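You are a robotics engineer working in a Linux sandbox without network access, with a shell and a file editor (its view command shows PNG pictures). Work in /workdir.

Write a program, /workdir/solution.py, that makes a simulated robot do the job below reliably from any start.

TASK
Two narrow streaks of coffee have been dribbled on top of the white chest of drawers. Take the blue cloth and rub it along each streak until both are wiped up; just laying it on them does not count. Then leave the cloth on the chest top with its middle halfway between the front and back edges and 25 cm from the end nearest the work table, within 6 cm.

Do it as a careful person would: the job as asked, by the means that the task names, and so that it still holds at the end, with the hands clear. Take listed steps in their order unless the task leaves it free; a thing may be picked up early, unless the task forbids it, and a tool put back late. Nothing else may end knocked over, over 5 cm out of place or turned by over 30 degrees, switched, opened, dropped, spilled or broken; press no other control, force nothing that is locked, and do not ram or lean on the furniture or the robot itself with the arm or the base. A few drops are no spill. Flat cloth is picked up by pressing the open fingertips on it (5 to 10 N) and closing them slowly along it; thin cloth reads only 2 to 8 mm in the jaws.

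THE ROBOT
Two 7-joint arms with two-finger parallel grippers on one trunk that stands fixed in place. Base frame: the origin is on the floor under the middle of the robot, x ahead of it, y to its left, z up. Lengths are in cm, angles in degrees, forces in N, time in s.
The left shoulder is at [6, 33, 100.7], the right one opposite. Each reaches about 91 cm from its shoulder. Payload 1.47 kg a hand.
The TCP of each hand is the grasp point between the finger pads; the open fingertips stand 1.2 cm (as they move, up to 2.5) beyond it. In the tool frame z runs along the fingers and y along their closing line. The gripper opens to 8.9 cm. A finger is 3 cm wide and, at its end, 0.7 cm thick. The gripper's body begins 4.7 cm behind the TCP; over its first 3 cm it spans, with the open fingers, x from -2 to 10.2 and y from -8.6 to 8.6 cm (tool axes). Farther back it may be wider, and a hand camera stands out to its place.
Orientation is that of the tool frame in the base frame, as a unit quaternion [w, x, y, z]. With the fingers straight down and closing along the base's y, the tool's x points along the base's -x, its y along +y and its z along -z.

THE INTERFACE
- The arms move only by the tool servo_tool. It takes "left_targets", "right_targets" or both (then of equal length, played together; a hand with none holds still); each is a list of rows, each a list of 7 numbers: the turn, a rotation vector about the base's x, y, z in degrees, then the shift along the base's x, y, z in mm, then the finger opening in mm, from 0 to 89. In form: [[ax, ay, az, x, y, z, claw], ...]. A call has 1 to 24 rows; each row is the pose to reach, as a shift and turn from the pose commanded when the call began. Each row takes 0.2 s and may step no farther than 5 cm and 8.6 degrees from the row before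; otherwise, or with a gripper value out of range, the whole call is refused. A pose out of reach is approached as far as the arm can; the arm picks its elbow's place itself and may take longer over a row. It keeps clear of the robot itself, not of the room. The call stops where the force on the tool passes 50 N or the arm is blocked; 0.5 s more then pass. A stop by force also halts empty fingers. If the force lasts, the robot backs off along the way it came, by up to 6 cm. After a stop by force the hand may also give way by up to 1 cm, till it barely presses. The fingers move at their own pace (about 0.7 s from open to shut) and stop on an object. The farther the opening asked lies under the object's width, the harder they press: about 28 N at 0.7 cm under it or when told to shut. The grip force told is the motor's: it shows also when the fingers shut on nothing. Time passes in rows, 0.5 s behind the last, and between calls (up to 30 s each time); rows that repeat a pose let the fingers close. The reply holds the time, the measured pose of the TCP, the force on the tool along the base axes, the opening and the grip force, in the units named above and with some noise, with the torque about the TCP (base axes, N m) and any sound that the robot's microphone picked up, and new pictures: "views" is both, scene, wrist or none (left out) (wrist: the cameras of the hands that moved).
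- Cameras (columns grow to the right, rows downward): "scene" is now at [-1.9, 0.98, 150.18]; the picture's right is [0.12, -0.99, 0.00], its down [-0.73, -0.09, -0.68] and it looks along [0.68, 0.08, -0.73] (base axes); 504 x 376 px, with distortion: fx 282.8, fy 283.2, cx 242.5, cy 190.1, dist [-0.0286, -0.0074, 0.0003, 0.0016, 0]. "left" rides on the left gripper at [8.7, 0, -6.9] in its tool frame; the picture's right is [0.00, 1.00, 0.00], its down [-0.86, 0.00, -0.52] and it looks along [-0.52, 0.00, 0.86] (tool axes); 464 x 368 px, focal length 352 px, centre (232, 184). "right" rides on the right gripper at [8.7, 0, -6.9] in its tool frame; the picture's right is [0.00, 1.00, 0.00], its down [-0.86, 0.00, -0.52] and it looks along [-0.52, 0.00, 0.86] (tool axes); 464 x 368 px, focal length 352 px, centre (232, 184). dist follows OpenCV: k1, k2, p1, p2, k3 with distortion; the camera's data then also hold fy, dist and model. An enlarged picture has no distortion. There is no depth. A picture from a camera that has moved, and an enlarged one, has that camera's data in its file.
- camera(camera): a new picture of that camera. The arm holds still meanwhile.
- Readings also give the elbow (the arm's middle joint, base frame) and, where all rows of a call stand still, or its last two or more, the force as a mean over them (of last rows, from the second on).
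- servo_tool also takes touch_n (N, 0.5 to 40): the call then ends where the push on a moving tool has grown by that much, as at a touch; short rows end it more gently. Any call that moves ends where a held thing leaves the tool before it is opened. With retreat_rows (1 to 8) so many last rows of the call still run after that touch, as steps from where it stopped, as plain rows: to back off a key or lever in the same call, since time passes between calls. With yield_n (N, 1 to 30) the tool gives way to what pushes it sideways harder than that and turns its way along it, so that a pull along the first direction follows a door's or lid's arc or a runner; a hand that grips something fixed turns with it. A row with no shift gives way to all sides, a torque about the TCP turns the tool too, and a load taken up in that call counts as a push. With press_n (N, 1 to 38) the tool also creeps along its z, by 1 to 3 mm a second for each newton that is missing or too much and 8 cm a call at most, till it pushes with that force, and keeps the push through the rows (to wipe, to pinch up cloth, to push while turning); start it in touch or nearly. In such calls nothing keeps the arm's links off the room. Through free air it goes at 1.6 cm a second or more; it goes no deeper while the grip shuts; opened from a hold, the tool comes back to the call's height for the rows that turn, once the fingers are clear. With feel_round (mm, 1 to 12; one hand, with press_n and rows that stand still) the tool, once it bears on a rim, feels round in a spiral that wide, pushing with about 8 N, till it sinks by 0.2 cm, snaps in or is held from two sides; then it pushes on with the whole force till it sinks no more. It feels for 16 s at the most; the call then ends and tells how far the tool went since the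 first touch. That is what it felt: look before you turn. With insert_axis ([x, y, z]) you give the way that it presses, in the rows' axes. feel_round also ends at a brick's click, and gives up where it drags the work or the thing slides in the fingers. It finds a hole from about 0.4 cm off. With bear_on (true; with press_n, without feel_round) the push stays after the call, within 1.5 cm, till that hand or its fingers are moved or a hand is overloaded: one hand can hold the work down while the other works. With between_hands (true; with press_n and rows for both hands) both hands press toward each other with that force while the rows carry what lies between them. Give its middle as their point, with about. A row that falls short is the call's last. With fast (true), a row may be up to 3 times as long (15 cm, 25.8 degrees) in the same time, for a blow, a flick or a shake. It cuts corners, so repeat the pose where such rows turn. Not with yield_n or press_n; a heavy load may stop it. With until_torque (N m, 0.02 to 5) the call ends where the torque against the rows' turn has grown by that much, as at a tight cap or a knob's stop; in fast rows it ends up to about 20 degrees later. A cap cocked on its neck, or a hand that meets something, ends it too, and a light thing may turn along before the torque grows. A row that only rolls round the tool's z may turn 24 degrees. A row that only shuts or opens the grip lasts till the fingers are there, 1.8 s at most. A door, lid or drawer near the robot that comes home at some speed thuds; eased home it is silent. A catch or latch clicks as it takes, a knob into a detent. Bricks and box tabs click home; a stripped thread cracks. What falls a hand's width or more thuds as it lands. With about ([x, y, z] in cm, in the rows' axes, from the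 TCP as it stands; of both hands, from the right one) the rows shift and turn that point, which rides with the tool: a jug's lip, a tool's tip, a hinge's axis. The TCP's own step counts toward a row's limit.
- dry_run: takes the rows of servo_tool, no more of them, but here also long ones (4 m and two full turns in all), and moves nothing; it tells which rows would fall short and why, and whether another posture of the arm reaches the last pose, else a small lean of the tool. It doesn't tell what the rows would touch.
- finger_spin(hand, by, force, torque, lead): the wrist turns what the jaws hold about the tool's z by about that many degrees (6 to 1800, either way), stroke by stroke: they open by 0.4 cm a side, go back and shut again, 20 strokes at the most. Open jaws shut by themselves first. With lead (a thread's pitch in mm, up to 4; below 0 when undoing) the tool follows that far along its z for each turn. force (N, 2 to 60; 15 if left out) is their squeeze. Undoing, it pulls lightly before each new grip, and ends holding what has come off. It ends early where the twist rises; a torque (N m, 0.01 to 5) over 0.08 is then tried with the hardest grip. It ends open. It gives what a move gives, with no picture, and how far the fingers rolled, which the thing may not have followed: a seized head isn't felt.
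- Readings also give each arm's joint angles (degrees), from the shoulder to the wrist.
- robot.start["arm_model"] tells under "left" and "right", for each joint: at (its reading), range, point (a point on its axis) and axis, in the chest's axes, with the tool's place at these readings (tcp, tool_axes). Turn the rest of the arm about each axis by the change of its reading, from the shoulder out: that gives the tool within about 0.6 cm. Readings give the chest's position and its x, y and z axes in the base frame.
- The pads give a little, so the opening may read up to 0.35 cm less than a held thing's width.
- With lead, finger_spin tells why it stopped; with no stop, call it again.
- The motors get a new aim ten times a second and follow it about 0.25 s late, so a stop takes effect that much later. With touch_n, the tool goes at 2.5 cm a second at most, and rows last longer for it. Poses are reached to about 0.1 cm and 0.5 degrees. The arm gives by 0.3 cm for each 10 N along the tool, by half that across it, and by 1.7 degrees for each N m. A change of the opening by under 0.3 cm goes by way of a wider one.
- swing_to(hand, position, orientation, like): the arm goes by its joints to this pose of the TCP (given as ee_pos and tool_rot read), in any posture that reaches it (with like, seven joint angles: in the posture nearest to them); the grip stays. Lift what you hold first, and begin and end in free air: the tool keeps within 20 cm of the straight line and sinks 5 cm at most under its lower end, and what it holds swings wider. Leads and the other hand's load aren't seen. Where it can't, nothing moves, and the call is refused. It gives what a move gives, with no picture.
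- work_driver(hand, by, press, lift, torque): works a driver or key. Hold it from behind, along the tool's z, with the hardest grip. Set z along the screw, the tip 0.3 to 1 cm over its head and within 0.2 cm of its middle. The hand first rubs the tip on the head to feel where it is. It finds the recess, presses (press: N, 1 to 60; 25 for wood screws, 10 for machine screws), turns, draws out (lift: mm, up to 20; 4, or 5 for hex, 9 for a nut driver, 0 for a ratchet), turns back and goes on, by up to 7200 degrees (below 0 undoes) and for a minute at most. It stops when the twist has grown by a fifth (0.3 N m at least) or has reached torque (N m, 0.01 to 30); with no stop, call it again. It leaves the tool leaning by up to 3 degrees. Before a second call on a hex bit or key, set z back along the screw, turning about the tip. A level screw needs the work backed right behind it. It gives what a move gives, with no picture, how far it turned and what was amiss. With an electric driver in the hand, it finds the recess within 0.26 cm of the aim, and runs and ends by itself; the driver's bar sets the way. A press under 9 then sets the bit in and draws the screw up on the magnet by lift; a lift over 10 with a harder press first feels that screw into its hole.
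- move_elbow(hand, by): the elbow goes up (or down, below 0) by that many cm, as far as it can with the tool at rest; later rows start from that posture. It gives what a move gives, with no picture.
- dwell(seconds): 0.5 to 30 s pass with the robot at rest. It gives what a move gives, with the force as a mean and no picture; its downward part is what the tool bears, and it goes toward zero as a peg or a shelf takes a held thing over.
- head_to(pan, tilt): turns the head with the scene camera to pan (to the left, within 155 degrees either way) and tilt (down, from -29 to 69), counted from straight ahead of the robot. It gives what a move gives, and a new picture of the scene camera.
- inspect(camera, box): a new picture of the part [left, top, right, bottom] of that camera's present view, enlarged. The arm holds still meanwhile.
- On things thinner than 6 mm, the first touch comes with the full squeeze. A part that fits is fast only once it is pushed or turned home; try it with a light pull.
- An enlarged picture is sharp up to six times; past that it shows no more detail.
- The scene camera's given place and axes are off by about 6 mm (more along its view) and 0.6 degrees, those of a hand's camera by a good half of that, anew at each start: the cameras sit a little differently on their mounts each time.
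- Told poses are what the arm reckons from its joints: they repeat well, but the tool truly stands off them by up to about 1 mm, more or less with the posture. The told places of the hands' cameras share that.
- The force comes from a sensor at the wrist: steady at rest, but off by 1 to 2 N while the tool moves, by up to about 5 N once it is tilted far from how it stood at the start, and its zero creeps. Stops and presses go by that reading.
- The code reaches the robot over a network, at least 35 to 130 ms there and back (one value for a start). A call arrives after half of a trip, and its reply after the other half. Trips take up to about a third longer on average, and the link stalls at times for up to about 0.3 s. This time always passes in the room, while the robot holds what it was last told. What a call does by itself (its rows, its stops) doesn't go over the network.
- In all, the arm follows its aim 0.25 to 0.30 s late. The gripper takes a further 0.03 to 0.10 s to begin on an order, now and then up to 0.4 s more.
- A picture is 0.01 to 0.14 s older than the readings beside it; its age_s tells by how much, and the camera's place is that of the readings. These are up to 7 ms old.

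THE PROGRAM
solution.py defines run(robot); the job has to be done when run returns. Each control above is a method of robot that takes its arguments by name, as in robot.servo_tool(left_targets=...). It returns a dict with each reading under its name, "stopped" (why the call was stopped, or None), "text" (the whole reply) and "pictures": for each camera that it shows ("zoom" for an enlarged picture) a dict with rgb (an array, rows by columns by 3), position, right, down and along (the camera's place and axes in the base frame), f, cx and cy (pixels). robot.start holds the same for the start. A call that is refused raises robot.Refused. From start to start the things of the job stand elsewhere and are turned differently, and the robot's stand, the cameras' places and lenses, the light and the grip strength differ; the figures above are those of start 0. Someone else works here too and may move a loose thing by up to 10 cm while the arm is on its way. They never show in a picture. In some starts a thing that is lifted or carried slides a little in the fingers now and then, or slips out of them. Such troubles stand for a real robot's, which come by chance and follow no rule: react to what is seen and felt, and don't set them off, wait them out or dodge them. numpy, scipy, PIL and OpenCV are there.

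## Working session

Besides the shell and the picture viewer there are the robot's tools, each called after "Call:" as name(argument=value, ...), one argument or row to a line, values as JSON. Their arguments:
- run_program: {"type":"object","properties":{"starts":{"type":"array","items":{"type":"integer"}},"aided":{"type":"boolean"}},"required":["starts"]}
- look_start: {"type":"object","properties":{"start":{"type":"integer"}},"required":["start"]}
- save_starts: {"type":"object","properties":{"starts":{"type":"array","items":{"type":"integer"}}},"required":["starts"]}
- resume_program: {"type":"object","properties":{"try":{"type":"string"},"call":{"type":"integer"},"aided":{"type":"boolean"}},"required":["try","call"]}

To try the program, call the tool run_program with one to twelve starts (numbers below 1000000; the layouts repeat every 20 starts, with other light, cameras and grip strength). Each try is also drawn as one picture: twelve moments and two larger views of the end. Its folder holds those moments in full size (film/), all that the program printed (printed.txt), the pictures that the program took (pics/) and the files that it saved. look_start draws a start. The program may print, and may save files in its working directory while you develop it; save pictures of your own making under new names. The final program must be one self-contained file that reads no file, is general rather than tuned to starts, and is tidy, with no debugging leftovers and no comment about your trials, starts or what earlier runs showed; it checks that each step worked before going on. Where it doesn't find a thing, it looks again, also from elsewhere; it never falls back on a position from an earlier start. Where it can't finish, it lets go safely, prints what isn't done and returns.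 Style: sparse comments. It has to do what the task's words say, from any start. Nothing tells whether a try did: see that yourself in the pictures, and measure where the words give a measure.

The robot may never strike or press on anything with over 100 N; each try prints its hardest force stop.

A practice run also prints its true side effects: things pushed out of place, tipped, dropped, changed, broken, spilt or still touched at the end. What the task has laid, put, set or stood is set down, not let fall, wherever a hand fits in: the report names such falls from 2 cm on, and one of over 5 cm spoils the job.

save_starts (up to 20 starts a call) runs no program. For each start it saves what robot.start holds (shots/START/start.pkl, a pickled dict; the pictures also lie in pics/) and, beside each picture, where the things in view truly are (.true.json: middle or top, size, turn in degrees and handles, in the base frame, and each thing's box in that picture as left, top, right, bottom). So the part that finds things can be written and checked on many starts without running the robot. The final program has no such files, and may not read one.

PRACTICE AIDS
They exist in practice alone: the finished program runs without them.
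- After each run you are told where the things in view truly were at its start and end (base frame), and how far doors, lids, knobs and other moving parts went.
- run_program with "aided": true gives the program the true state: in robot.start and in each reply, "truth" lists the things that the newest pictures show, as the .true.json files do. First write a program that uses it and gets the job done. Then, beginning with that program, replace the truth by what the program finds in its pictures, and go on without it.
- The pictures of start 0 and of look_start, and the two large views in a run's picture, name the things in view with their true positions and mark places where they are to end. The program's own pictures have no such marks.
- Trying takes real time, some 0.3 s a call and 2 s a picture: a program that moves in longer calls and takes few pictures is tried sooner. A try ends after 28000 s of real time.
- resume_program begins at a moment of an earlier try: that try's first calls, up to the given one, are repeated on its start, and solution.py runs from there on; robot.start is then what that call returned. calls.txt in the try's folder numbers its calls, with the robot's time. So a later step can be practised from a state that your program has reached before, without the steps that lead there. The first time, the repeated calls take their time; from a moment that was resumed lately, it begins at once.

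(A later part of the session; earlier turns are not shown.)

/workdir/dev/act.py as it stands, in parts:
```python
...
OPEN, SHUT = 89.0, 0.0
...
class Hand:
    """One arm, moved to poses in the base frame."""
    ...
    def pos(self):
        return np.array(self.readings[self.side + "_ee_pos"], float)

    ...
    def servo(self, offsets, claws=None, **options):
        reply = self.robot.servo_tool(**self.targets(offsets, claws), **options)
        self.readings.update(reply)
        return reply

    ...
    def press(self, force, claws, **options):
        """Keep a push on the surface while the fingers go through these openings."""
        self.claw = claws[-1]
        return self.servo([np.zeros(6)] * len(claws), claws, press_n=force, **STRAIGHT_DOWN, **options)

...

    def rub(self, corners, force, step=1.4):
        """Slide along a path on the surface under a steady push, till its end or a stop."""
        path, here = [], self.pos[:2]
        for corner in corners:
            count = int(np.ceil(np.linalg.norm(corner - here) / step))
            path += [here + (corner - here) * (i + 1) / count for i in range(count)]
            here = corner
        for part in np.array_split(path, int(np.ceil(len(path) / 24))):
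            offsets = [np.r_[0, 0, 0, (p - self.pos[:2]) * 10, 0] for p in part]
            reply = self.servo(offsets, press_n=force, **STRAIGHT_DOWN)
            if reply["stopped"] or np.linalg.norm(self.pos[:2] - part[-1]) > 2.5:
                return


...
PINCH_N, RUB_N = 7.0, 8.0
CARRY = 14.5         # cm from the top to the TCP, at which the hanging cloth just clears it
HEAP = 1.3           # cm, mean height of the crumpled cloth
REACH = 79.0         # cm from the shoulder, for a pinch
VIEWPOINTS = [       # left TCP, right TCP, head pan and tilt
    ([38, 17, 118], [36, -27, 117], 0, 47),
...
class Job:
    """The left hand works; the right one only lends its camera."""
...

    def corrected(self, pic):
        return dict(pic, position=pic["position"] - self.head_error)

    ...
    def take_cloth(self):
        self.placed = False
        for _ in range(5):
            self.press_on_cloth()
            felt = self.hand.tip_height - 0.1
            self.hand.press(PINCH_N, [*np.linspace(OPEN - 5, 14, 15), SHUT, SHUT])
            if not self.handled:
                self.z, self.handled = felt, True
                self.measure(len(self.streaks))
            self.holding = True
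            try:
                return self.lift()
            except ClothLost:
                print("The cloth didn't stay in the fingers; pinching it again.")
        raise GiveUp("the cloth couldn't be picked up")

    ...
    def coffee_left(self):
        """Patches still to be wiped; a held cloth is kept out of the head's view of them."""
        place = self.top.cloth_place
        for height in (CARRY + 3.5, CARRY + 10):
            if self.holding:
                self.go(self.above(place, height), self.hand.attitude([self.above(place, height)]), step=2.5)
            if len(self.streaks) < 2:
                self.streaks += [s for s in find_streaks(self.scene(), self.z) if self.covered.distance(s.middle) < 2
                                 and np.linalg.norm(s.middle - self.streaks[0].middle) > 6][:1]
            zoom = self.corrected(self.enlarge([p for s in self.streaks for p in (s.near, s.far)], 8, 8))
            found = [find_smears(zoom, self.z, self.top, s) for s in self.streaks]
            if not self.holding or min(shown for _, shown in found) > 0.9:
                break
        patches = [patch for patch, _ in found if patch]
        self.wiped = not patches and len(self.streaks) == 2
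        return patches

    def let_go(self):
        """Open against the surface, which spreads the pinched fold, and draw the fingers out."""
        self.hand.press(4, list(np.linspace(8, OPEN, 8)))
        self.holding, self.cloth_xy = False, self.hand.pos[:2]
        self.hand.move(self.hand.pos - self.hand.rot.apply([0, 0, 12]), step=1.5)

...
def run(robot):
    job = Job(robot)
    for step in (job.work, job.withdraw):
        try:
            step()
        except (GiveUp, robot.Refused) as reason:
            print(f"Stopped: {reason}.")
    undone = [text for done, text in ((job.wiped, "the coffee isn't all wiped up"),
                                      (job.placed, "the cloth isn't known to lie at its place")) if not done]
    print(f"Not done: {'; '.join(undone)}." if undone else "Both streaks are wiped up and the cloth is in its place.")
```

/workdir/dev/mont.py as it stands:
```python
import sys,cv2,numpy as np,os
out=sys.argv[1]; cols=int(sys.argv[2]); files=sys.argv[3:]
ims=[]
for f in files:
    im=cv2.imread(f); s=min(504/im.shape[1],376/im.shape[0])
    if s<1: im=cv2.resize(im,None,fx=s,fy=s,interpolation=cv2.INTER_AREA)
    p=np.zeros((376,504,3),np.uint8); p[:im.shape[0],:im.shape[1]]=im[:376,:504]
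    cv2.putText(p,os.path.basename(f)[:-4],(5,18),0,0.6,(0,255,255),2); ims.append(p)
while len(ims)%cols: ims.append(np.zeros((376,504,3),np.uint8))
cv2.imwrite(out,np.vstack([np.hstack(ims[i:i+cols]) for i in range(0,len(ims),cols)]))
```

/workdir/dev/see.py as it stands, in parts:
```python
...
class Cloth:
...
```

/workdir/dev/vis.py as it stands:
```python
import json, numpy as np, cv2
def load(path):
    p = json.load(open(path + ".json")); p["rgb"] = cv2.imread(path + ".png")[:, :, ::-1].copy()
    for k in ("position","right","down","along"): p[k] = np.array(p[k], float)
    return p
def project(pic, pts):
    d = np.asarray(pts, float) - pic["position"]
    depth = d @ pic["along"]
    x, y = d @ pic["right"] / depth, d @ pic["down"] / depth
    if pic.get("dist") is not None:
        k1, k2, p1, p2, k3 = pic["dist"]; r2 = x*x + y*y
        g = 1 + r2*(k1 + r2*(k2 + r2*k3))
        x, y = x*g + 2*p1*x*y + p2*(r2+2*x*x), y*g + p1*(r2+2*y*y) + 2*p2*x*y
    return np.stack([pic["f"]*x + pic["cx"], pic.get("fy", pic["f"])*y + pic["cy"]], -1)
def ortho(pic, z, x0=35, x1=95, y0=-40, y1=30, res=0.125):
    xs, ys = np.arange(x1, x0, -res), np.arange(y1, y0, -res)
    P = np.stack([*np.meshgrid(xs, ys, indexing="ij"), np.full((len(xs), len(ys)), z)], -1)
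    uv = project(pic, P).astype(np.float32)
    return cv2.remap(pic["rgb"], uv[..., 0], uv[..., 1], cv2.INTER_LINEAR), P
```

```bash
cd /workdir; cat > dev/inject.py <<'E'


import sys as _sys
_todo = ["misplace", "first_lift", "over_streak", "mid_rub", "check"]
_wipes = [0]
def _note(t):
    with open("log.txt", "a") as o: print("   > INJECT", t, file=o)
def _drop(job, what):
    _todo.remove(what); _note(what)
    h = job.hand
    h.servo([np.zeros(6)] * 3, [60] * 3)
    if h.pos[2] < job.z + 10:
        h.servo([np.r_[0, 0, 0, 0, 0, 15 * k] for k in (1, 2, 3)], [60] * 3)
    h.servo([np.zeros(6)] * 4, [0] * 4)
_check = Job.check_hold
def check_hold(self):
    names, fr = [], _sys._getframe(1)
    while fr: names.append(fr.f_code.co_name); fr = fr.f_back
    if self.holding:
        if "first_lift" in _todo and "rise" in names: _drop(self, "first_lift")
        elif "over_streak" in _todo and "set_down" in names: _drop(self, "over_streak")
        elif "check" in _todo and "coffee_left" in names: _drop(self, "check")
    return _check(self)
Job.check_hold = check_hold
_rub = Hand.rub
_job = []
_init = Job.__init__
def init(self, robot): _init(self, robot); _job.append(self)
Job.__init__ = init
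def rub(self, corners, force):
    _wipes[0] += 1
    if _wipes[0] == 2 and "mid_rub" in _todo:
        _rub(self, corners[:2], force)
        self.servo([np.r_[0, 0, 0, 0, 0, 5]])
        _drop(_job[0], "mid_rub")
        return
    _rub(self, corners, force)
Hand.rub = rub
_look = Job.look_at_cloth
def look(self):
    c = _look(self)
    if "misplace" in _todo:
        _todo.remove("misplace"); _note("misplace")
        c = Cloth(c.cells + [-5.0, -4.0], True); self.cloth_xy = c.middle
    return c
Job.look_at_cloth = look
E
cp solution.py /tmp/solution_dev_v3.py; cat dev/see.py dev/act.py dev/shim.py dev/inject.py > solution.py; python -c "import solution"
```

```text
(no output)
```

Call:
run_program(
  starts=[1,2,5],
  aided=true,
)

```text
start 1: the program ran to its end; ended at 195 s after 107 calls; force stops 0; side effects: none; picture: runs/009_start1/film.png
truly, at the start (base frame, cm): smooth polishing cloth middle [67.8, 0.8, 85.1], its own corners [[57.8, 11.1, 85.1], [57.2, -8.6, 85.1], [77.1, -9.2, 85.1], [77.6, 10.5, 85.1]], 100% lying open; stock chest top top [59.0, 5.0, 85.0], turned -90.0 degrees; gift box lid middle [48.0, 23.0, 88.0], turned -90.0 degrees; small gift box middle [48.0, 23.0, 86.7], turned -90.0 degrees; sponge middle [60.0, 22.0, 86.6]; gift box lid middle [48.0, 36.0, 88.0], turned -90.0 degrees; small gift box middle [48.0, 36.0, 86.7], turned -90.0 degrees; seed bead tube middle [72.0, 19.0, 90.2], turned -93.0 degrees; seed bead tube middle [72.0, 23.0, 90.2], turned -102.0 degrees; top stock chest drawer middle [52.4, 5.0, 72.3], slid to 0.0 (shut 0.0, open 34.3); seed bead tube middle [72.0, 27.0, 90.2], turned -101.0 degrees; bead tube stopper middle [72.0, 31.0, 94.4], turned -100.0 degrees; seed bead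 tube middle [72.0, 31.0, 90.2], turned -100.0 degrees; bead tube stopper middle [72.0, 35.0, 94.4], turned -92.0 degrees; bead tube rack middle [72.0, 29.0, 86.7], turned -90.0 degrees; seed bead tube middle [72.0, 35.0, 90.2], turned -92.0 degrees
truly, at the end (base frame, cm): smooth polishing cloth middle [59.3, -10.6, 86.3], its own corners [[53.2, -11.4, 85.1], [55.9, -7.1, 85.4], [63.0, -17.2, 85.3], [62.6, -10.5, 85.6]], 28% lying open; stock chest top top [59.0, 5.0, 85.0], turned -90.0 degrees; dial middle [71.0, -15.4, 89.8], turned to 0.0 degrees (shut 0.0, open 355.0); gift box lid middle [48.0, 23.0, 88.0], turned -90.0 degrees; kitchen timer middle [71.0, -15.4, 86.7], turned -90.0 degrees; small gift box middle [48.0, 23.0, 86.7], turned -90.0 degrees; sponge middle [60.0, 22.0, 86.6]; bead tube stopper middle [72.0, 19.0, 94.4], turned -93.0 degrees; top stock chest drawer middle [52.4, 5.0, 72.3], slid to 0.0 (shut 0.0, open 34.3); seed bead tube middle [72.0, 19.0, 90.2], turned -93.0 degrees; bead tube stopper middle [72.0, 23.0, 94.4], turned -102.0 degrees; seed bead tube middle [72.0, 23.0, 90.2], turned -102.0 degrees; measuring jug middle [22.5, -64.5, 83.2], turned 95.0 degrees; cleaner lid middle [42.8, -66.0, 87.0], turned to -0.0 degrees (shut 0.0, open 105.0); bead tube stopper middle [72.0, 27.0, 94.4], turned -101.0 degrees; seed bead tube middle [72.0, 27.0, 90.2], turned -101.0 degrees
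truly, parts that move: top stock chest drawer slides from 0 (shut) to 343 (open) mm: 0 at the start, 0 to 0 on the way, 0 at the end; dial turns from 0 (shut) to 355 (open) degrees: 0 at the start, 0 to 0 on the way, 0 at the end; cleaner lid turns from 0 (shut) to 105 (open) degrees: -0 at the start, -0 to -0 on the way, -0 at the end; cleaner start button slides from 0 (shut) to 2 (open) mm: -0 at the start, -0 to -0 on the way, -0 at the end; second stock chest drawer slides from 0 (shut) to 343 (open) mm: 0 at the start, 0 to 0 on the way, 0 at the end
The cloth slipped out of the fingers; picking it up again.
The cloth slipped out of the fingers; picking it up again.
Both streaks are wiped up and the cloth is in its place.

start 2: the program ran to its end; ended at 218 s after 131 calls; force stops 0; side effects: none; picture: runs/009_start2/film.png
truly, at the start (base frame, cm): smooth polishing cloth middle [77.8, 5.8, 85.1], its own corners [[67.8, 16.2, 85.1], [67.2, -3.6, 85.1], [87.1, -4.2, 85.1], [87.6, 15.5, 85.1]], 100% lying open; stock chest top top [69.0, 10.0, 85.0], turned -90.0 degrees; gift box lid middle [58.0, 28.0, 88.0], turned -90.0 degrees; small gift box middle [58.0, 28.0, 86.7], turned -90.0 degrees; gift box lid middle [58.0, 41.0, 88.0], turned -90.0 degrees; sponge middle [70.0, 27.0, 86.6]; small gift box middle [58.0, 41.0, 86.7], turned -90.0 degrees; top stock chest drawer middle [62.4, 10.0, 72.3], slid to 0.0 (shut 0.0, open 34.3)
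truly, at the end (base frame, cm): smooth polishing cloth middle [68.2, -5.5, 86.3], its own corners [[61.1, -3.1, 85.1], [65.9, -6.9, 85.0], [70.6, -10.8, 85.1], [73.5, -6.2, 85.3]], 24% lying open; stock chest top top [69.0, 10.0, 85.0], turned -90.0 degrees; gift box lid middle [58.0, 28.0, 88.0], turned -90.0 degrees; small gift box middle [58.0, 28.0, 86.7], turned -90.0 degrees; sponge middle [70.0, 27.0, 86.6]; top stock chest drawer middle [62.4, 10.0, 72.3], slid to 0.0 (shut 0.0, open 34.3); dial middle [77.8, -23.0, 89.8], turned to 0.0 degrees (shut 0.0, open 355.0); bead tube stopper middle [82.0, 24.0, 94.4], turned -93.0 degrees; kitchen timer middle [77.8, -23.0, 86.7], turned -90.0 degrees; measuring jug middle [32.5, -59.5, 83.2], turned 95.0 degrees; seed bead tube middle [82.0, 24.0, 90.2], turned -93.0 degrees; bead tube stopper middle [82.0, 28.0, 94.4], turned -102.0 degrees; seed bead tube middle [82.0, 28.0, 90.2], turned -102.0 degrees; bead tube stopper middle [82.0, 32.0, 94.4], turned -101.0 degrees; cleaner lid middle [52.9, -61.0, 87.0], turned to -0.0 degrees (shut 0.0, open 105.0); seed bead tube middle [82.0, 32.0, 90.2], turned -101.0 degrees
truly, parts that move: top stock chest drawer slides from 0 (shut) to 343 (open) mm: 0 at the start, 0 to 0 on the way, 0 at the end; cleaner lid turns from 0 (shut) to 105 (open) degrees: -0 at the start, -0 to -0 on the way, -0 at the end; cleaner start button slides from 0 (shut) to 2 (open) mm: -0 at the start, -0 to -0 on the way, -0 at the end; dial turns from 0 (shut) to 355 (open) degrees: 0 at the start, 0 to 0 on the way, 0 at the end; second stock chest drawer slides from 0 (shut) to 343 (open) mm: 0 at the start, 0 to 0 on the way, 0 at the end
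The cloth slipped out of the fingers; picking it up again.
The cloth slipped out of the fingers; picking it up again.
The cloth slipped out of the fingers; picking it up again.
Both streaks are wiped up and the cloth is in its place.

start 5: the program ran to its end; ended at 205 s after 116 calls; force stops 0; side effects: none; picture: runs/009_start5/film.png
truly, at the start (base frame, cm): smooth polishing cloth middle [72.8, 5.8, 85.1], its own corners [[62.8, 16.1, 85.1], [62.2, -3.6, 85.1], [82.1, -4.2, 85.1], [82.6, 15.5, 85.1]], 100% lying open; stock chest top top [64.0, 10.0, 85.0], turned -90.0 degrees; gift box lid middle [53.0, 28.0, 88.0], turned -90.0 degrees; small gift box middle [53.0, 28.0, 86.7], turned -90.0 degrees; sponge middle [65.0, 27.0, 86.6]; gift box lid middle [53.0, 41.0, 88.0], turned -90.0 degrees; dial middle [76.0, -12.1, 89.8], turned to 0.0 degrees (shut 0.0, open 355.0); small gift box middle [53.0, 41.0, 86.7], turned -90.0 degrees; cleaner lid middle [47.8, -61.0, 87.0], turned to -0.0 degrees (shut 0.0, open 105.0); kitchen timer middle [76.0, -12.1, 86.7], turned -90.0 degrees
truly, at the end (base frame, cm): smooth polishing cloth middle [63.8, -5.1, 85.9], its own corners [[59.0, 0.7, 85.2], [61.1, -4.5, 85.2], [63.7, -9.1, 85.1], [68.2, -3.1, 85.0]], 30% lying open; stock chest top top [64.0, 10.0, 85.0], turned -90.0 degrees; dial middle [76.0, -12.1, 89.8], turned to 0.0 degrees (shut 0.0, open 355.0); gift box lid middle [53.0, 28.0, 88.0], turned -90.0 degrees; kitchen timer middle [76.0, -12.1, 86.7], turned -90.0 degrees; small gift box middle [53.0, 28.0, 86.7], turned -90.0 degrees; sponge middle [65.0, 27.0, 86.6]; bead tube stopper middle [77.0, 24.0, 94.4], turned -93.0 degrees; top stock chest drawer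 middle [57.4, 10.0, 72.3], slid to 0.0 (shut 0.0, open 34.3); measuring jug middle [27.5, -59.5, 83.2], turned 95.0 degrees; seed bead tube middle [77.0, 24.0, 90.2], turned -93.0 degrees; seed bead tube middle [77.0, 28.0, 90.2], turned -102.0 degrees; cleaner lid middle [47.8, -61.0, 87.0], turned to -0.0 degrees (shut 0.0, open 105.0); bead tube stopper middle [77.0, 32.0, 94.4], turned -101.0 degrees; cleaner start button middle [40.8, -63.0, 81.1], slid to -0.0 (shut 0.0, open 0.2); seed bead tube middle [77.0, 32.0, 90.2], turned -101.0 degrees
truly, parts that move: dial turns from 0 (shut) to 355 (open) degrees: 0 at the start, 0 to 0 on the way, 0 at the end; cleaner lid turns from 0 (shut) to 105 (open) degrees: -0 at the start, -0 to -0 on the way, -0 at the end; top stock chest drawer slides from 0 (shut) to 343 (open) mm: 0 at the start, 0 to 0 on the way, 0 at the end; second stock chest drawer slides from 0 (shut) to 343 (open) mm: 0 at the start, 0 to 0 on the way, 0 at the end; cleaner start button slides from 0 (shut) to 2 (open) mm: -0 at the start, -0 to -0 on the way, -0 at the end
The cloth slipped out of the fingers; picking it up again.
The cloth slipped out of the fingers; picking it up again.
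The cloth slipped out of the fingers; picking it up again.
Both streaks are wiped up and the cloth is in its place.
```

```bash
cd /workdir; cp /tmp/solution_dev_v3.py solution.py; for n in 1 2 5; do echo "== $n"; grep -E "INJECT|moved True|find_cloth|Patch|press<take|lift<|check_hold|press<let_go|SHORT" runs/009_start$n/log.txt | sed -E 's/ q \[.*ez / ez /; s/np\.(float64|True_)//g; s/array//g; s/ F \[[^]]*\]//; s/ez .*None//' | cut -c1-80; done | head -120; python dev/mont.py /tmp/o.png 3 $(for n in 1 2 5; do ls runs/009_start$n/pics/*zoom.png | tail -1; done)
```

```text
== 1
   > find_cloth (([67.6,  0.8]), 386.1875, )
   > find_cloth (([67.4,  0.9]), 391.125, )
   > INJECT misplace
   > cloth_has_moved True
   > find_cloth (([67.4,  0.8]), 391.375, )
34.4 l press<take_cloth [67.63, 0.74, 87.71] o 0.59 g 4.5   
   > INJECT first_lift
38.4 l _drop<check_hold [67.51, 0.74, 90.38] o 5.98 g 0.1   
39.6 l _drop<check_hold [67.52, 0.74, 94.82] o 5.98 g 0.1   
41.5 l _drop<check_hold [67.53, 0.74, 94.86] o 0.0 g 15.4   
  camera check_hold<check_hold
43.0 l lift<take_cloth [66.22, 1.43, 99.54] o 0.0 g 15.4   
  camera check_hold<check_hold
   > INJECT over_streak
46.6 l _drop<check_hold [55.2, -3.69, 99.51] o 6.05 g 0.0   
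48.5 l _drop<check_hold [55.21, -3.71, 99.5] o 0.0 g 12.4   
  camera check_hold<check_hold
  camera check_hold<check_hold
   > find_cloth (([66.6,  1.6]), 247.0, )
72.7 l press<take_cloth [67.01, 1.76, 87.69] o 0.32 g 3.7   
75.5 l lift<take_cloth [66.53, 1.88, 99.62] o 0.32 g 3.7   
104.5 l lift<wipe [54.93, -2.75, 99.53] o 0.32 g 3.1   
   > INJECT mid_rub
123.7 l lift<wipe [40.65, -20.96, 99.53] o 0.0 g 13.9   
  camera check_hold<check_hold
   > INJECT check
128.2 l _drop<check_hold [59.22, -9.97, 103.01] o 6.05 g 0.0   
130.3 l _drop<check_hold [59.22, -9.98, 103.02] o 0.0 g 15.1   
  camera check_hold<check_hold
   > find_cloth (([ 48.7, -20.7]), 29.25, np.False_)
   > find_cloth (([ 45.1, -22.4]), 122.0625, )
   > find_cloth (([ 43.8, -21.7]), 127.875, )
152.1 l press<take_cloth [43.61, -22.01, 87.69] o 0.77 g 4.9   
155.8 l lift<take_cloth [43.71, -21.8, 99.54] o 0.73 g 4.8   
   > find_smears (Patch(near=([ 48.7, -17.1]), far=([ 51.5, -17.1]), width=(1.75
179.7 l lift<wipe [53.2, -15.88, 99.57] o 0.32 g 19.7   
190.8 l press<let_go [59.22, -10.0, 86.67] o 8.89 g 0.1   
   > find_cloth (([ 59.8, -10.8]), 100.625, )
== 2
   > find_cloth (([77.9,  6.2]), 380.25, )
   > find_cloth (([77.2,  5.7]), 371.25, )
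   > INJECT misplace
   > cloth_has_moved True
   > find_cloth (([76.8,  5.7]), 367.5, )
36.6 l press<take_cloth [76.85, 5.62, 87.9] o 0.48 g 4.4   
   > INJECT first_lift
41.2 l _drop<check_hold [76.79, 5.74, 90.36] o 5.95 g 0.1   
42.5 l _drop<check_hold [76.78, 5.79, 94.87] o 5.95 g 0.0   
44.3 l _drop<check_hold [76.78, 5.79, 94.89] o 0.0 g 22.6   
  camera check_hold<check_hold
45.8 l lift<take_cloth [73.03, 7.2, 99.52] o 0.0 g 22.5   
  camera check_hold<check_hold
   > INJECT over_streak
49.3 l _drop<check_hold [64.77, 1.28, 99.51] o 6.02 g 0.1   
51.1 l _drop<check_hold [64.77, 1.28, 99.51] o 0.0 g 21.9   
  camera check_hold<check_hold
  camera check_hold<check_hold
   > find_cloth (([76.8,  5. ]), 242.625, )
72.4 l press<take_cloth [76.93, 4.98, 87.88] o 0.77 g 10.7   
75.5 l lift<take_cloth [73.06, 6.46, 99.55] o 0.77 g 10.7   
103.0 l lift<wipe [64.41, 2.01, 99.57] o 0.77 g 10.9   
   > INJECT mid_rub
122.2 l lift<wipe [49.98, -15.96, 99.5] o 0.0 g 21.0   
  camera check_hold<check_hold
   > find_cloth (([ 52.4, -17.5]), 109.0, )
143.2 l press<take_cloth [52.36, -17.67, 87.62] o 0.7 g 8.3   
146.8 l lift<take_cloth [51.88, -17.07, 99.42] o 0.7 g 8.8   
175.3 l lift<wipe [61.06, -12.88, 99.57] o 0.67 g 7.1   
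   > INJECT check
178.7 l _drop<check_hold [68.97, -5.14, 102.95] o 6.02 g 0.1   
180.7 l _drop<check_hold [68.97, -5.14, 102.96] o 0.0 g 21.4   
  camera check_hold<check_hold
   > find_cloth (([71.1, -6. ]), 74.125, )
199.5 l press<take_cloth [71.28, -5.86, 87.8] o 0.7 g 9.0   
202.3 l lift<take_cloth [67.67, -3.91, 99.46] o 0.64 g 5.5   
214.2 l press<let_go [69.01, -5.1, 86.57] o 8.9 g 0.7   
   > find_cloth (([68.6, -5.7]), 75.6875, )
== 5
   > find_cloth (([72.3,  5.4]), 377.3125, )
   > find_cloth (([71.8,  6. ]), 375.625, )
   > INJECT misplace
   > cloth_has_moved True
   > find_cloth (([71.7,  6. ]), 372.125, )
34.7 l press<take_cloth [71.88, 5.98, 87.67] o 0.32 g 3.1   
   > INJECT first_lift
39.4 l _drop<check_hold [71.75, 5.99, 90.21] o 6.04 g 0.1   
40.6 l _drop<check_hold [71.77, 6.02, 94.54] o 6.04 g 0.0   
42.4 l _drop<check_hold [71.78, 6.02, 94.69] o 0.0 g 17.8   
  camera check_hold<check_hold
43.8 l lift<take_cloth [68.93, 7.18, 99.53] o 0.0 g 17.7   
  camera check_hold<check_hold
   > INJECT over_streak
47.4 l _drop<check_hold [59.74, 1.41, 99.4] o 6.04 g 0.0   
49.4 l _drop<check_hold [59.74, 1.41, 99.4] o 0.0 g 17.9   
  camera check_hold<check_hold
  camera check_hold<check_hold
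   > find_cloth (([72. ,  6.1]), 255.75, )
69.9 l press<take_cloth [72.07, 5.92, 87.69] o 0.72 g 12.6   
72.9 l lift<take_cloth [69.07, 7.28, 99.47] o 0.68 g 12.3   
100.8 l lift<wipe [59.41, 2.1, 99.41] o 0.36 g 3.8   
   > INJECT mid_rub
119.6 l lift<wipe [45.25, -16.09, 99.49] o 0.0 g 19.4   
  camera check_hold<check_hold
   > find_cloth (([ 45.9, -16.3]), 128.1875, )
138.3 l press<take_cloth [45.53, -16.79, 87.74] o 0.76 g 10.5   
141.7 l lift<take_cloth [45.47, -16.53, 99.43] o 0.76 g 10.0   
170.2 l lift<wipe [56.67, -12.34, 99.42] o 0.72 g 10.5   
   > INJECT check
173.8 l _drop<check_hold [63.99, -5.49, 103.06] o 5.96 g 0.0   
175.6 l _drop<check_hold [63.99, -5.49, 103.05] o 0.0 g 19.1   
  camera check_hold<check_hold
   > find_cloth (([64.8, -6. ]), 103.125, )
187.0 l press<take_cloth [64.86, -6.17, 87.09] o 6.6 g 0.6 ez 114.9 stopped in r
190.2 l lift<take_cloth [62.69, -4.62, 99.48] o 0.16 g 23.9   
200.2 l press<let_go [63.93, -5.42, 86.43] o 8.88 g 0.0   
   > find_cloth (([63.6, -5.1]), 106.75, )
```

View /tmp/o.png

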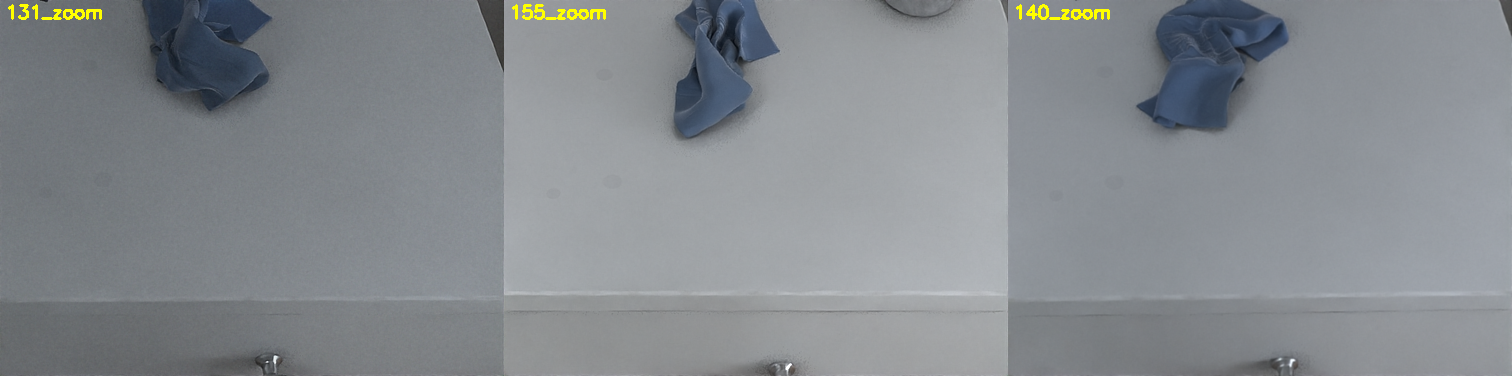

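```bash
cd /workdir; grep "press<take" runs/009_start5/log.txt | tail -1 | sed -E 's/ q \[.*ez / ez /'; grep -h "stopped" runs/00[6789]*/log.txt | sed -E 's/.* ez [0-9.]+ //; s/[0-9]+(\.[0-9]+)?/N/g' | sort | uniq -c; ls runs/009_start5/pics/*left.png | xargs -n1 basename | tr '\n' ' '; grep -n "camera" runs/009_start5/calls.txt | cut -c1-100; ls runs | head -8; ls runs/00[234]*/pics | grep left.png | tr '\n' ' '
```

```text
187.0 l press<take_cloth [64.86, -6.17, 87.09] F [-0.5, 0.0, 1.2] o 6.6 g 0.6 ez 114.9 stopped in row 4 (left hand): the held thing left the tool; the commanded pose is now the measured one  
    117 stopped in row N (left hand): the force on the tool changed by as much as was asked; the commanded pose now l  
     11 stopped in row N (left hand): the force on the tool changed by as much as was asked; the commanded pose now li  
      1 stopped in row N (left hand): the held thing left the tool; the commanded pose is now the measured one  
000_left.png 001_left.png 008_left.png 010_left.png 014_left.png 016_left.png 019_left.png 027_left.png 029_left.png 035_left.png 037_left.png 041_left.png 043_left.png 046_left.png 082_left.png 084_left.png 086_left.png 089_left.png 115_left.png 117_left.png 120_left.png 122_left.png 139_left.png 22:22 42.5 s camera
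24:24 43.9 s camera
29:29 49.5 s camera
31:31 50.8 s camera
66:66 119.7 s camera
94:94 175.7 s camera
002_start0
003_start0
004_start0
005_start1
005_start11
005_start12
005_start13
005_start15
000_left.png 014_left.png 016_left.png 018_left.png 019_left.png 020_left.png 022_left.png 026_left.png 028_left.png 032_left.png 034_left.png 038_left.png 040_left.png 
```

```bash
cd /workdir; ls runs/00[234]*/pics/*left.png | tr '\n' ' '; cat > /tmp/a.py <<'E'
import sys,glob; sys.path.insert(0,'dev')
from see import *
from vis import load
fs=['runs/009_start5/pics/027_left','runs/009_start5/pics/029_left','runs/009_start5/pics/035_left','runs/009_start5/pics/037_left']
fs+=[f[:-4] for f in sorted(glob.glob('runs/00[234]*/pics/*left.png')) if f[-12:-9] in ('018','022','028','034')][:4]
ims=[]
for f in fs:
    p=load(f); im=p['rgb'][:,:,::-1].copy(); cv2.putText(im,f[5:],(5,18),0,0.5,(0,255,255),1); ims.append(cv2.resize(im,None,fx=.75,fy=.75))
while len(ims)%4: ims.append(ims[0]*0)
cv2.imwrite('/tmp/o.png',np.vstack([np.hstack(ims[i:i+4]) for i in range(0,len(ims),4)]))
E
python /tmp/a.py
```

```text
runs/002_start0/pics/000_left.png runs/002_start0/pics/014_left.png runs/002_start0/pics/016_left.png runs/002_start0/pics/018_left.png runs/002_start0/pics/019_left.png runs/002_start0/pics/020_left.png runs/002_start0/pics/022_left.png runs/003_start0/pics/026_left.png runs/003_start0/pics/028_left.png runs/003_start0/pics/032_left.png runs/003_start0/pics/034_left.png runs/003_start0/pics/038_left.png runs/004_start0/pics/040_left.png 
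```

View /tmp/o.png

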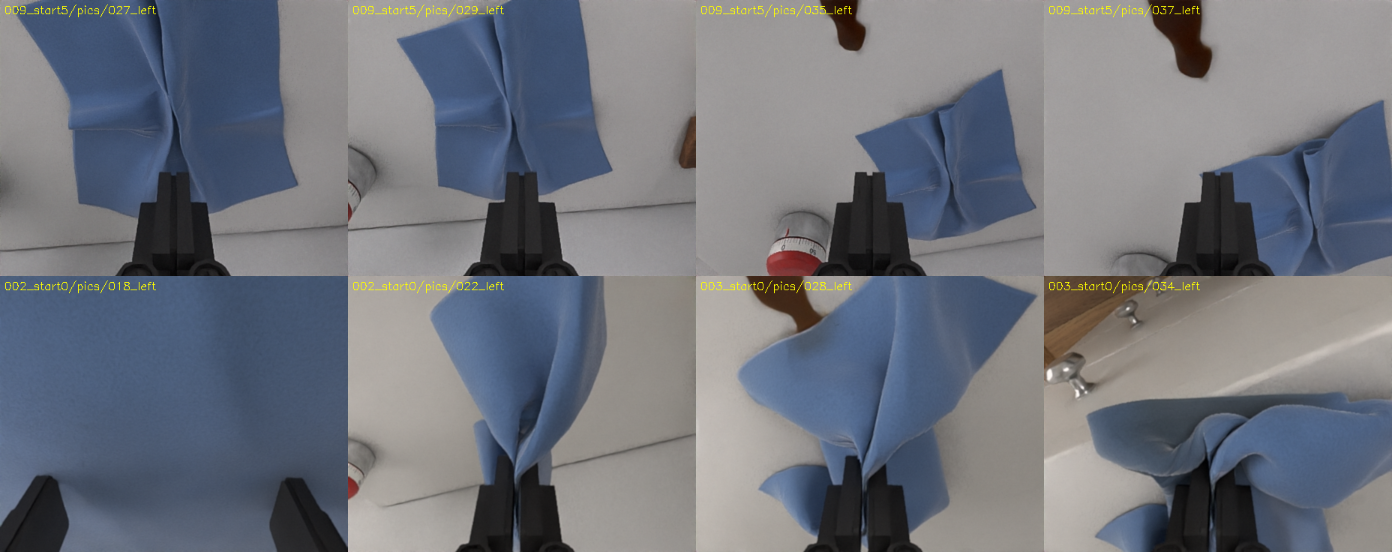

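```bash
cd /workdir; python - <<'E'
s=open('dev/act.py').read()
old=s[s.index("    def check_hold(self):"):s.index("    def corrected(self, pic):")]
new='''    def check_hold(self):
        if self.holding and self.hand.opening < EMPTY:
            self.holding, self.cloth_xy = False, self.hand.pos[:2]
            raise ClothLost

'''
s=s.replace(old,new)
s=s.replace('''HEAP = 1.3           # cm, mean height of the crumpled cloth
''','''HEAP = 1.3           # cm, mean height of the crumpled cloth
EMPTY = 0.08         # cm of opening, under which the fingers hold nothing
''')
s=s.replace('''    def rub(self, corners, force, step=1.4):''','''    def pinch(self, force):
        """Close the fingers slowly along the surface."""
        for _ in range(4):
            if not self.press(force, [*np.arange(min(self.opening * 10, OPEN) - 5, 12, -5), SHUT, SHUT])["stopped"]:
                return

    def rub(self, corners, force, step=1.4):''')
s=s.replace("            self.hand.press(PINCH_N, [*np.linspace(OPEN - 5, 14, 15), SHUT, SHUT])\n","            self.hand.pinch(PINCH_N)\n")
old=s[s.index("            if not self.holding or min(shown for _, shown in found) > 0.9:"):s.index("    def let_go(self):")]
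new='''            in_view = min(shown for _, shown in found) > 0.9
            if in_view or not self.holding:
                break
        patches = [patch for patch, _ in found if patch]
        self.wiped = not patches and len(self.streaks) == 2 and (in_view or self.wiped)
        return patches

'''
s=s.replace(old,new)
s=s.replace('''(job.wiped, "the coffee isn't all wiped up"),''','''(job.wiped, "both streaks aren't known to be wiped up"),''')
open('dev/act.py','w').write(s)
E
sed -n '/^# -* the job/,$p' dev/act.py | sed -n '/def take_cloth/,$p'; cat dev/see.py dev/act.py dev/shim.py dev/inject.py > solution.py; python -c "import solution"
```

```text
    def take_cloth(self):
        self.placed = False
        for _ in range(5):
            self.press_on_cloth()
            felt = self.hand.tip_height - 0.1
            self.hand.pinch(PINCH_N)
            if not self.handled:
                self.z, self.handled = felt, True
                self.measure(len(self.streaks))
            self.holding = True
            try:
                return self.lift()
            except ClothLost:
                print("The cloth didn't stay in the fingers; pinching it again.")
        raise GiveUp("the cloth couldn't be picked up")

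    def lift(self):
        """Up from the surface, drawing back toward the shoulder only as far as the reach asks."""
        self.rise(6)
        here = self.hand.pos[:2]
        back = np.clip(self.hand.reach_to(here) - 68, 0, 4)
        self.go(self.above(here - back * self.hand.outward(here), CARRY), step=2.0)

    def set_down(self, xy, others=()):
        """Carry the cloth over xy and lower it till the fingertips bear on it."""
        hand = self.hand
        rot = hand.attitude([self.above(xy, CARRY), *(self.above(p, 3) for p in (xy, *others))])
        self.go(self.above(xy, CARRY), rot, step=2.5)
        self.go(self.above(xy, hand.tip_depth + 6.5), step=2.0)
        arrived = hand.touch_down(self.z, 2.5)
        self.check_hold()
        if not arrived:
            raise GiveUp("something is in the way under the cloth")

    def wipe(self, patch):
        """Rub to and fro along the patch: down its middle, along its sides, then between them."""
        def run_out(end, direction, most):
            return next((p for p in (end + direction * d for d in np.arange(most, 0, -0.5))
                         if self.top.margin(p) > 3.5), end)

        far, near = run_out(patch.far, patch.axis, 2.5), run_out(patch.near, -patch.axis, 2.0)
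        side = np.array([-patch.axis[1], patch.axis[0]]) * np.clip(patch.width / 2, 1.5, 3.5)
        self.set_down(far, [near, far - side])
        self.hand.bear_on(RUB_N)
        self.hand.rub([corner for there, back in ((0, 0), (1, -1), (-0.5, 0.5))
                       for corner in (far + there * side, near + there * side, near + back * side, far + back * side)],
                      RUB_N)
        self.lift()

    def coffee_left(self):
        """Patches still to be wiped; a held cloth is kept out of the head's view of them."""
        place = self.top.cloth_place
        for height in (CARRY + 3.5, CARRY + 10):
            if self.holding:
                self.go(self.above(place, height), self.hand.attitude([self.above(place, height)]), step=2.5)
            if len(self.streaks) < 2:
                self.streaks += [s for s in find_streaks(self.scene(), self.z) if self.covered.distance(s.middle) < 2
                                 and np.linalg.norm(s.middle - self.streaks[0].middle) > 6][:1]
            zoom = self.corrected(self.enlarge([p for s in self.streaks for p in (s.near, s.far)], 8, 8))
            found = [find_smears(zoom, self.z, self.top, s) for s in self.streaks]
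            in_view = min(shown for _, shown in found) > 0.9
            if in_view or not self.holding:
                break
        patches = [patch for patch, _ in found if patch]
        self.wiped = not patches and len(self.streaks) == 2 and (in_view or self.wiped)
        return patches

    def let_go(self):
        """Open against the surface, which spreads the pinched fold, and draw the fingers out."""
        self.hand.press(4, list(np.linspace(8, OPEN, 8)))
        self.holding, self.cloth_xy = False, self.hand.pos[:2]
        self.hand.move(self.hand.pos - self.hand.rot.apply([0, 0, 12]), step=1.5)

    def with_cloth(self, action, *args):
        """Do a step that needs the cloth, picking it up first and again if it slips out."""
        for _ in range(5):
            if not self.holding:
                self.take_cloth()
            try:
                return action(*args)
            except ClothLost:
                print("The cloth slipped out of the fingers; picking it up again.")
        raise GiveUp("the cloth keeps slipping out of the fingers")

    def wipe_up(self, patches):
        for _ in range(4):
            for patch in patches:
                self.with_cloth(self.wipe, patch)
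            patches = self.with_cloth(self.coffee_left)
            if not patches:
                return

    def put_away(self):
        for allowed in (3.0, 3.0, 4.0, 5.0):
            self.with_cloth(self.set_down, self.top.cloth_place)
            self.let_go()
            self.placed = np.linalg.norm(self.look_at_cloth().middle - self.top.cloth_place) < allowed
            if self.placed:
                return

    def work(self):
        self.survey()
        self.helper.move(RIGHT_REST, DOWN)
        self.take_cloth()
        patches = list(self.streaks)
        for _ in range(2):
            self.wipe_up(patches)
            self.put_away()
            patches = self.coffee_left()
            if not patches:
                return

    def withdraw(self):
        """Lay down what is held and take the hand clear of the chest."""
        if self.top is None:
            return
        if self.holding:
            try:
                self.rise(CARRY)
                self.set_down(self.top.cloth_place)
            except (GiveUp, ClothLost):
                if self.holding:
                    self.hand.touch_down(self.z, 2.5)
        if self.holding:
            self.let_go()
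        self.hand.claw = OPEN
        here = self.hand.pos
        if here[2] < self.z + 15:
            self.hand.move(self.above(here[:2] - 4 * self.hand.outward(here[:2]), 18), step=2.0)


def run(robot):
    job = Job(robot)
    for step in (job.work, job.withdraw):
        try:
            step()
        except (GiveUp, robot.Refused) as reason:
            print(f"Stopped: {reason}.")
    undone = [text for done, text in ((job.wiped, "both streaks aren't known to be wiped up"),
                                      (job.placed, "the cloth isn't known to lie at its place")) if not done]
    print(f"Not done: {'; '.join(undone)}." if undone else "Both streaks are wiped up and the cloth is in its place.")
```

Call:
run_program(
  starts=[4,12],
  aided=true,
)

```text
start 4: the program ran to its end; ended at 232 s after 128 calls; force stops 0; side effects: none; picture: runs/010_start4/film.png
truly, at the start (base frame, cm): smooth polishing cloth middle [72.8, 0.8, 85.1], its own corners [[62.8, 11.1, 85.1], [62.2, -8.6, 85.1], [82.1, -9.2, 85.1], [82.6, 10.5, 85.1]], 100% lying open; stock chest top top [64.0, 5.0, 85.0], turned -90.0 degrees; gift box lid middle [53.0, 23.0, 88.0], turned -90.0 degrees; small gift box middle [53.0, 23.0, 86.7], turned -90.0 degrees; dial middle [65.0, -28.0, 89.8], turned to 0.0 degrees (shut 0.0, open 355.0); kitchen timer middle [65.0, -28.0, 86.7], turned -90.0 degrees; gift box lid middle [53.0, 36.0, 88.0], turned -90.0 degrees; sponge middle [65.0, 22.0, 86.6]; small gift box middle [53.0, 36.0, 86.7], turned -90.0 degrees; top stock chest drawer middle [57.4, 5.0, 72.3], slid to 0.0 (shut 0.0, open 34.3)
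truly, at the end (base frame, cm): smooth polishing cloth middle [64.3, -10.1, 86.5], its own corners [[61.1, -10.6, 85.1], [61.4, -13.1, 85.0], [69.8, -13.3, 85.1], [66.4, -9.9, 85.1]], 20% lying open; stock chest top top [64.0, 5.0, 85.0], turned -90.0 degrees; gift box lid middle [53.0, 23.0, 88.0], turned -90.0 degrees; dial middle [65.0, -28.0, 89.8], turned to 0.0 degrees (shut 0.0, open 355.0); small gift box middle [53.0, 23.0, 86.7], turned -90.0 degrees; sponge middle [65.0, 22.0, 86.6]; kitchen timer middle [65.0, -28.0, 86.7], turned -90.0 degrees; top stock chest drawer middle [57.4, 5.0, 72.3], slid to 0.0 (shut 0.0, open 34.3); seed bead tube middle [77.0, 19.0, 90.2], turned -93.0 degrees; measuring jug middle [27.5, -64.5, 83.2], turned 95.0 degrees; cleaner lid middle [47.8, -66.0, 87.0], turned to -0.0 degrees (shut 0.0, open 105.0); gift box lid middle [53.0, 36.0, 88.0], turned -90.0 degrees; cleaner start button middle [40.8, -68.0, 81.1], slid to -0.0 (shut 0.0, open 0.2); small gift box middle [53.0, 36.0, 86.7], turned -90.0 degrees; bead tube rack middle [77.0, 29.0, 86.7], turned -90.0 degrees
truly, parts that move: dial turns from 0 (shut) to 355 (open) degrees: 0 at the start, 0 to 0 on the way, 0 at the end; top stock chest drawer slides from 0 (shut) to 343 (open) mm: 0 at the start, 0 to 0 on the way, 0 at the end; cleaner lid turns from 0 (shut) to 105 (open) degrees: -0 at the start, -0 to -0 on the way, -0 at the end; second stock chest drawer slides from 0 (shut) to 343 (open) mm: 0 at the start, 0 to 0 on the way, 0 at the end; cleaner start button slides from 0 (shut) to 2 (open) mm: -0 at the start, -0 to -0 on the way, -0 at the end
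The cloth didn't stay in the fingers; pinching it again.
The cloth slipped out of the fingers; picking it up again.
The cloth slipped out of the fingers; picking it up again.
The cloth slipped out of the fingers; picking it up again.
Both streaks are wiped up and the cloth is in its place.

start 12: the program ran to its end; ended at 247 s after 135 calls; force stops 0; side effects: none; picture: runs/010_start12/film.png
truly, at the start (base frame, cm): smooth polishing cloth middle [77.8, 5.8, 85.1], its own corners [[67.8, 16.1, 85.1], [67.2, -3.6, 85.1], [87.1, -4.2, 85.1], [87.6, 15.5, 85.1]], 100% lying open; stock chest top top [69.0, 10.0, 85.0], turned -90.0 degrees; dial middle [71.9, -23.0, 89.8], turned to 0.0 degrees (shut 0.0, open 355.0); gift box lid middle [58.0, 28.0, 88.0], turned -90.0 degrees; kitchen timer middle [71.9, -23.0, 86.7], turned -90.0 degrees; small gift box middle [58.0, 28.0, 86.7], turned -90.0 degrees; gift box lid middle [58.0, 41.0, 88.0], turned -90.0 degrees; small gift box middle [58.0, 41.0, 86.7], turned -90.0 degrees; sponge middle [70.0, 27.0, 86.6]
truly, at the end (base frame, cm): smooth polishing cloth middle [68.4, -6.0, 86.0], its own corners [[70.4, -5.9, 86.7], [64.5, -7.9, 85.0], [72.2, -13.4, 85.5], [70.5, -5.1, 85.6]], 26% lying open; stock chest top top [69.0, 10.0, 85.0], turned -90.0 degrees; dial middle [71.9, -23.0, 89.8], turned to 0.0 degrees (shut 0.0, open 355.0); kitchen timer middle [71.9, -23.0, 86.7], turned -90.0 degrees; gift box lid middle [58.0, 28.0, 88.0], turned -90.0 degrees; small gift box middle [58.0, 28.0, 86.7], turned -90.0 degrees; sponge middle [70.0, 27.0, 86.6]; top stock chest drawer middle [62.4, 10.0, 72.3], slid to 0.0 (shut 0.0, open 34.3); bead tube stopper middle [82.0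, 24.0, 94.4], turned -93.0 degrees; measuring jug middle [32.5, -59.5, 83.2], turned 95.0 degrees; seed bead tube middle [82.0, 24.0, 90.2], turned -93.0 degrees; bead tube stopper middle [82.0, 28.0, 94.4], turned -102.0 degrees; seed bead tube middle [82.0, 28.0, 90.2], turned -102.0 degrees; bead tube stopper middle [82.0, 32.0, 94.4], turned -101.0 degrees; cleaner lid middle [52.8, -61.0, 87.0], turned to -0.0 degrees (shut 0.0, open 105.0); seed bead tube middle [82.0, 32.0, 90.2], turned -101.0 degrees
truly, parts that move: dial turns from 0 (shut) to 355 (open) degrees: 0 at the start, 0 to 0 on the way, 0 at the end; cleaner lid turns from 0 (shut) to 105 (open) degrees: -0 at the start, -0 to -0 on the way, -0 at the end; cleaner start button slides from 0 (shut) to 2 (open) mm: -0 at the start, -0 to -0 on the way, -0 at the end; top stock chest drawer slides from 0 (shut) to 343 (open) mm: 0 at the start, 0 to 0 on the way, 0 at the end; second stock chest drawer slides from 0 (shut) to 343 (open) mm: 0 at the start, 0 to 0 on the way, 0 at the end
The cloth didn't stay in the fingers; pinching it again.
The cloth slipped out of the fingers; picking it up again.
The cloth slipped out of the fingers; picking it up again.
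The cloth slipped out of the fingers; picking it up again.
Both streaks are wiped up and the cloth is in its place.
```

```bash
cd /workdir; cat dev/see.py dev/act.py > solution.py; python -c "import solution"; python -m pyflakes solution.py 2>&1 | head; grep -nE "open\(|truth|INJECT|log\.txt" solution.py; grep -n "#" solution.py; awk 'length>120' solution.py; wc -l solution.py; md5sum solution.py
```

```text
python3.13: No module named pyflakes
10:FROM_END = 25.0      # cm from the end by the work table, which is on the robot's right, to the cloth's place
11:CELL = 0.25          # cm per cell of a top view
12:AHEAD = (60.0, 0.0)  # middle of the area that is searched
23:# ---------------------------------------------------------------- seeing
233:    cells: np.ndarray    # xy of the top-view cells that it covers
234:    whole: bool          # nothing hides its outline
294:# ---------------------------------------------------------------- moving
367:        # Straight along the arm, the last joint would be at its end.
417:# ---------------------------------------------------------------- the job
420:CARRY = 14.5         # cm from the top to the TCP, at which the hanging cloth just clears it
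421:HEAP = 1.3           # cm, mean height of the crumpled cloth
422:EMPTY = 0.08         # cm of opening, under which the fingers hold nothing
423:REACH = 79.0         # cm from the shoulder, for a pinch
424:VIEWPOINTS = [       # left TCP, right TCP, head pan and tilt
489:        for wanted in (2, 1):        # the cloth may hide a streak
709 solution.py
978b499269b8c392482806f3bb2ba423  solution.py
```

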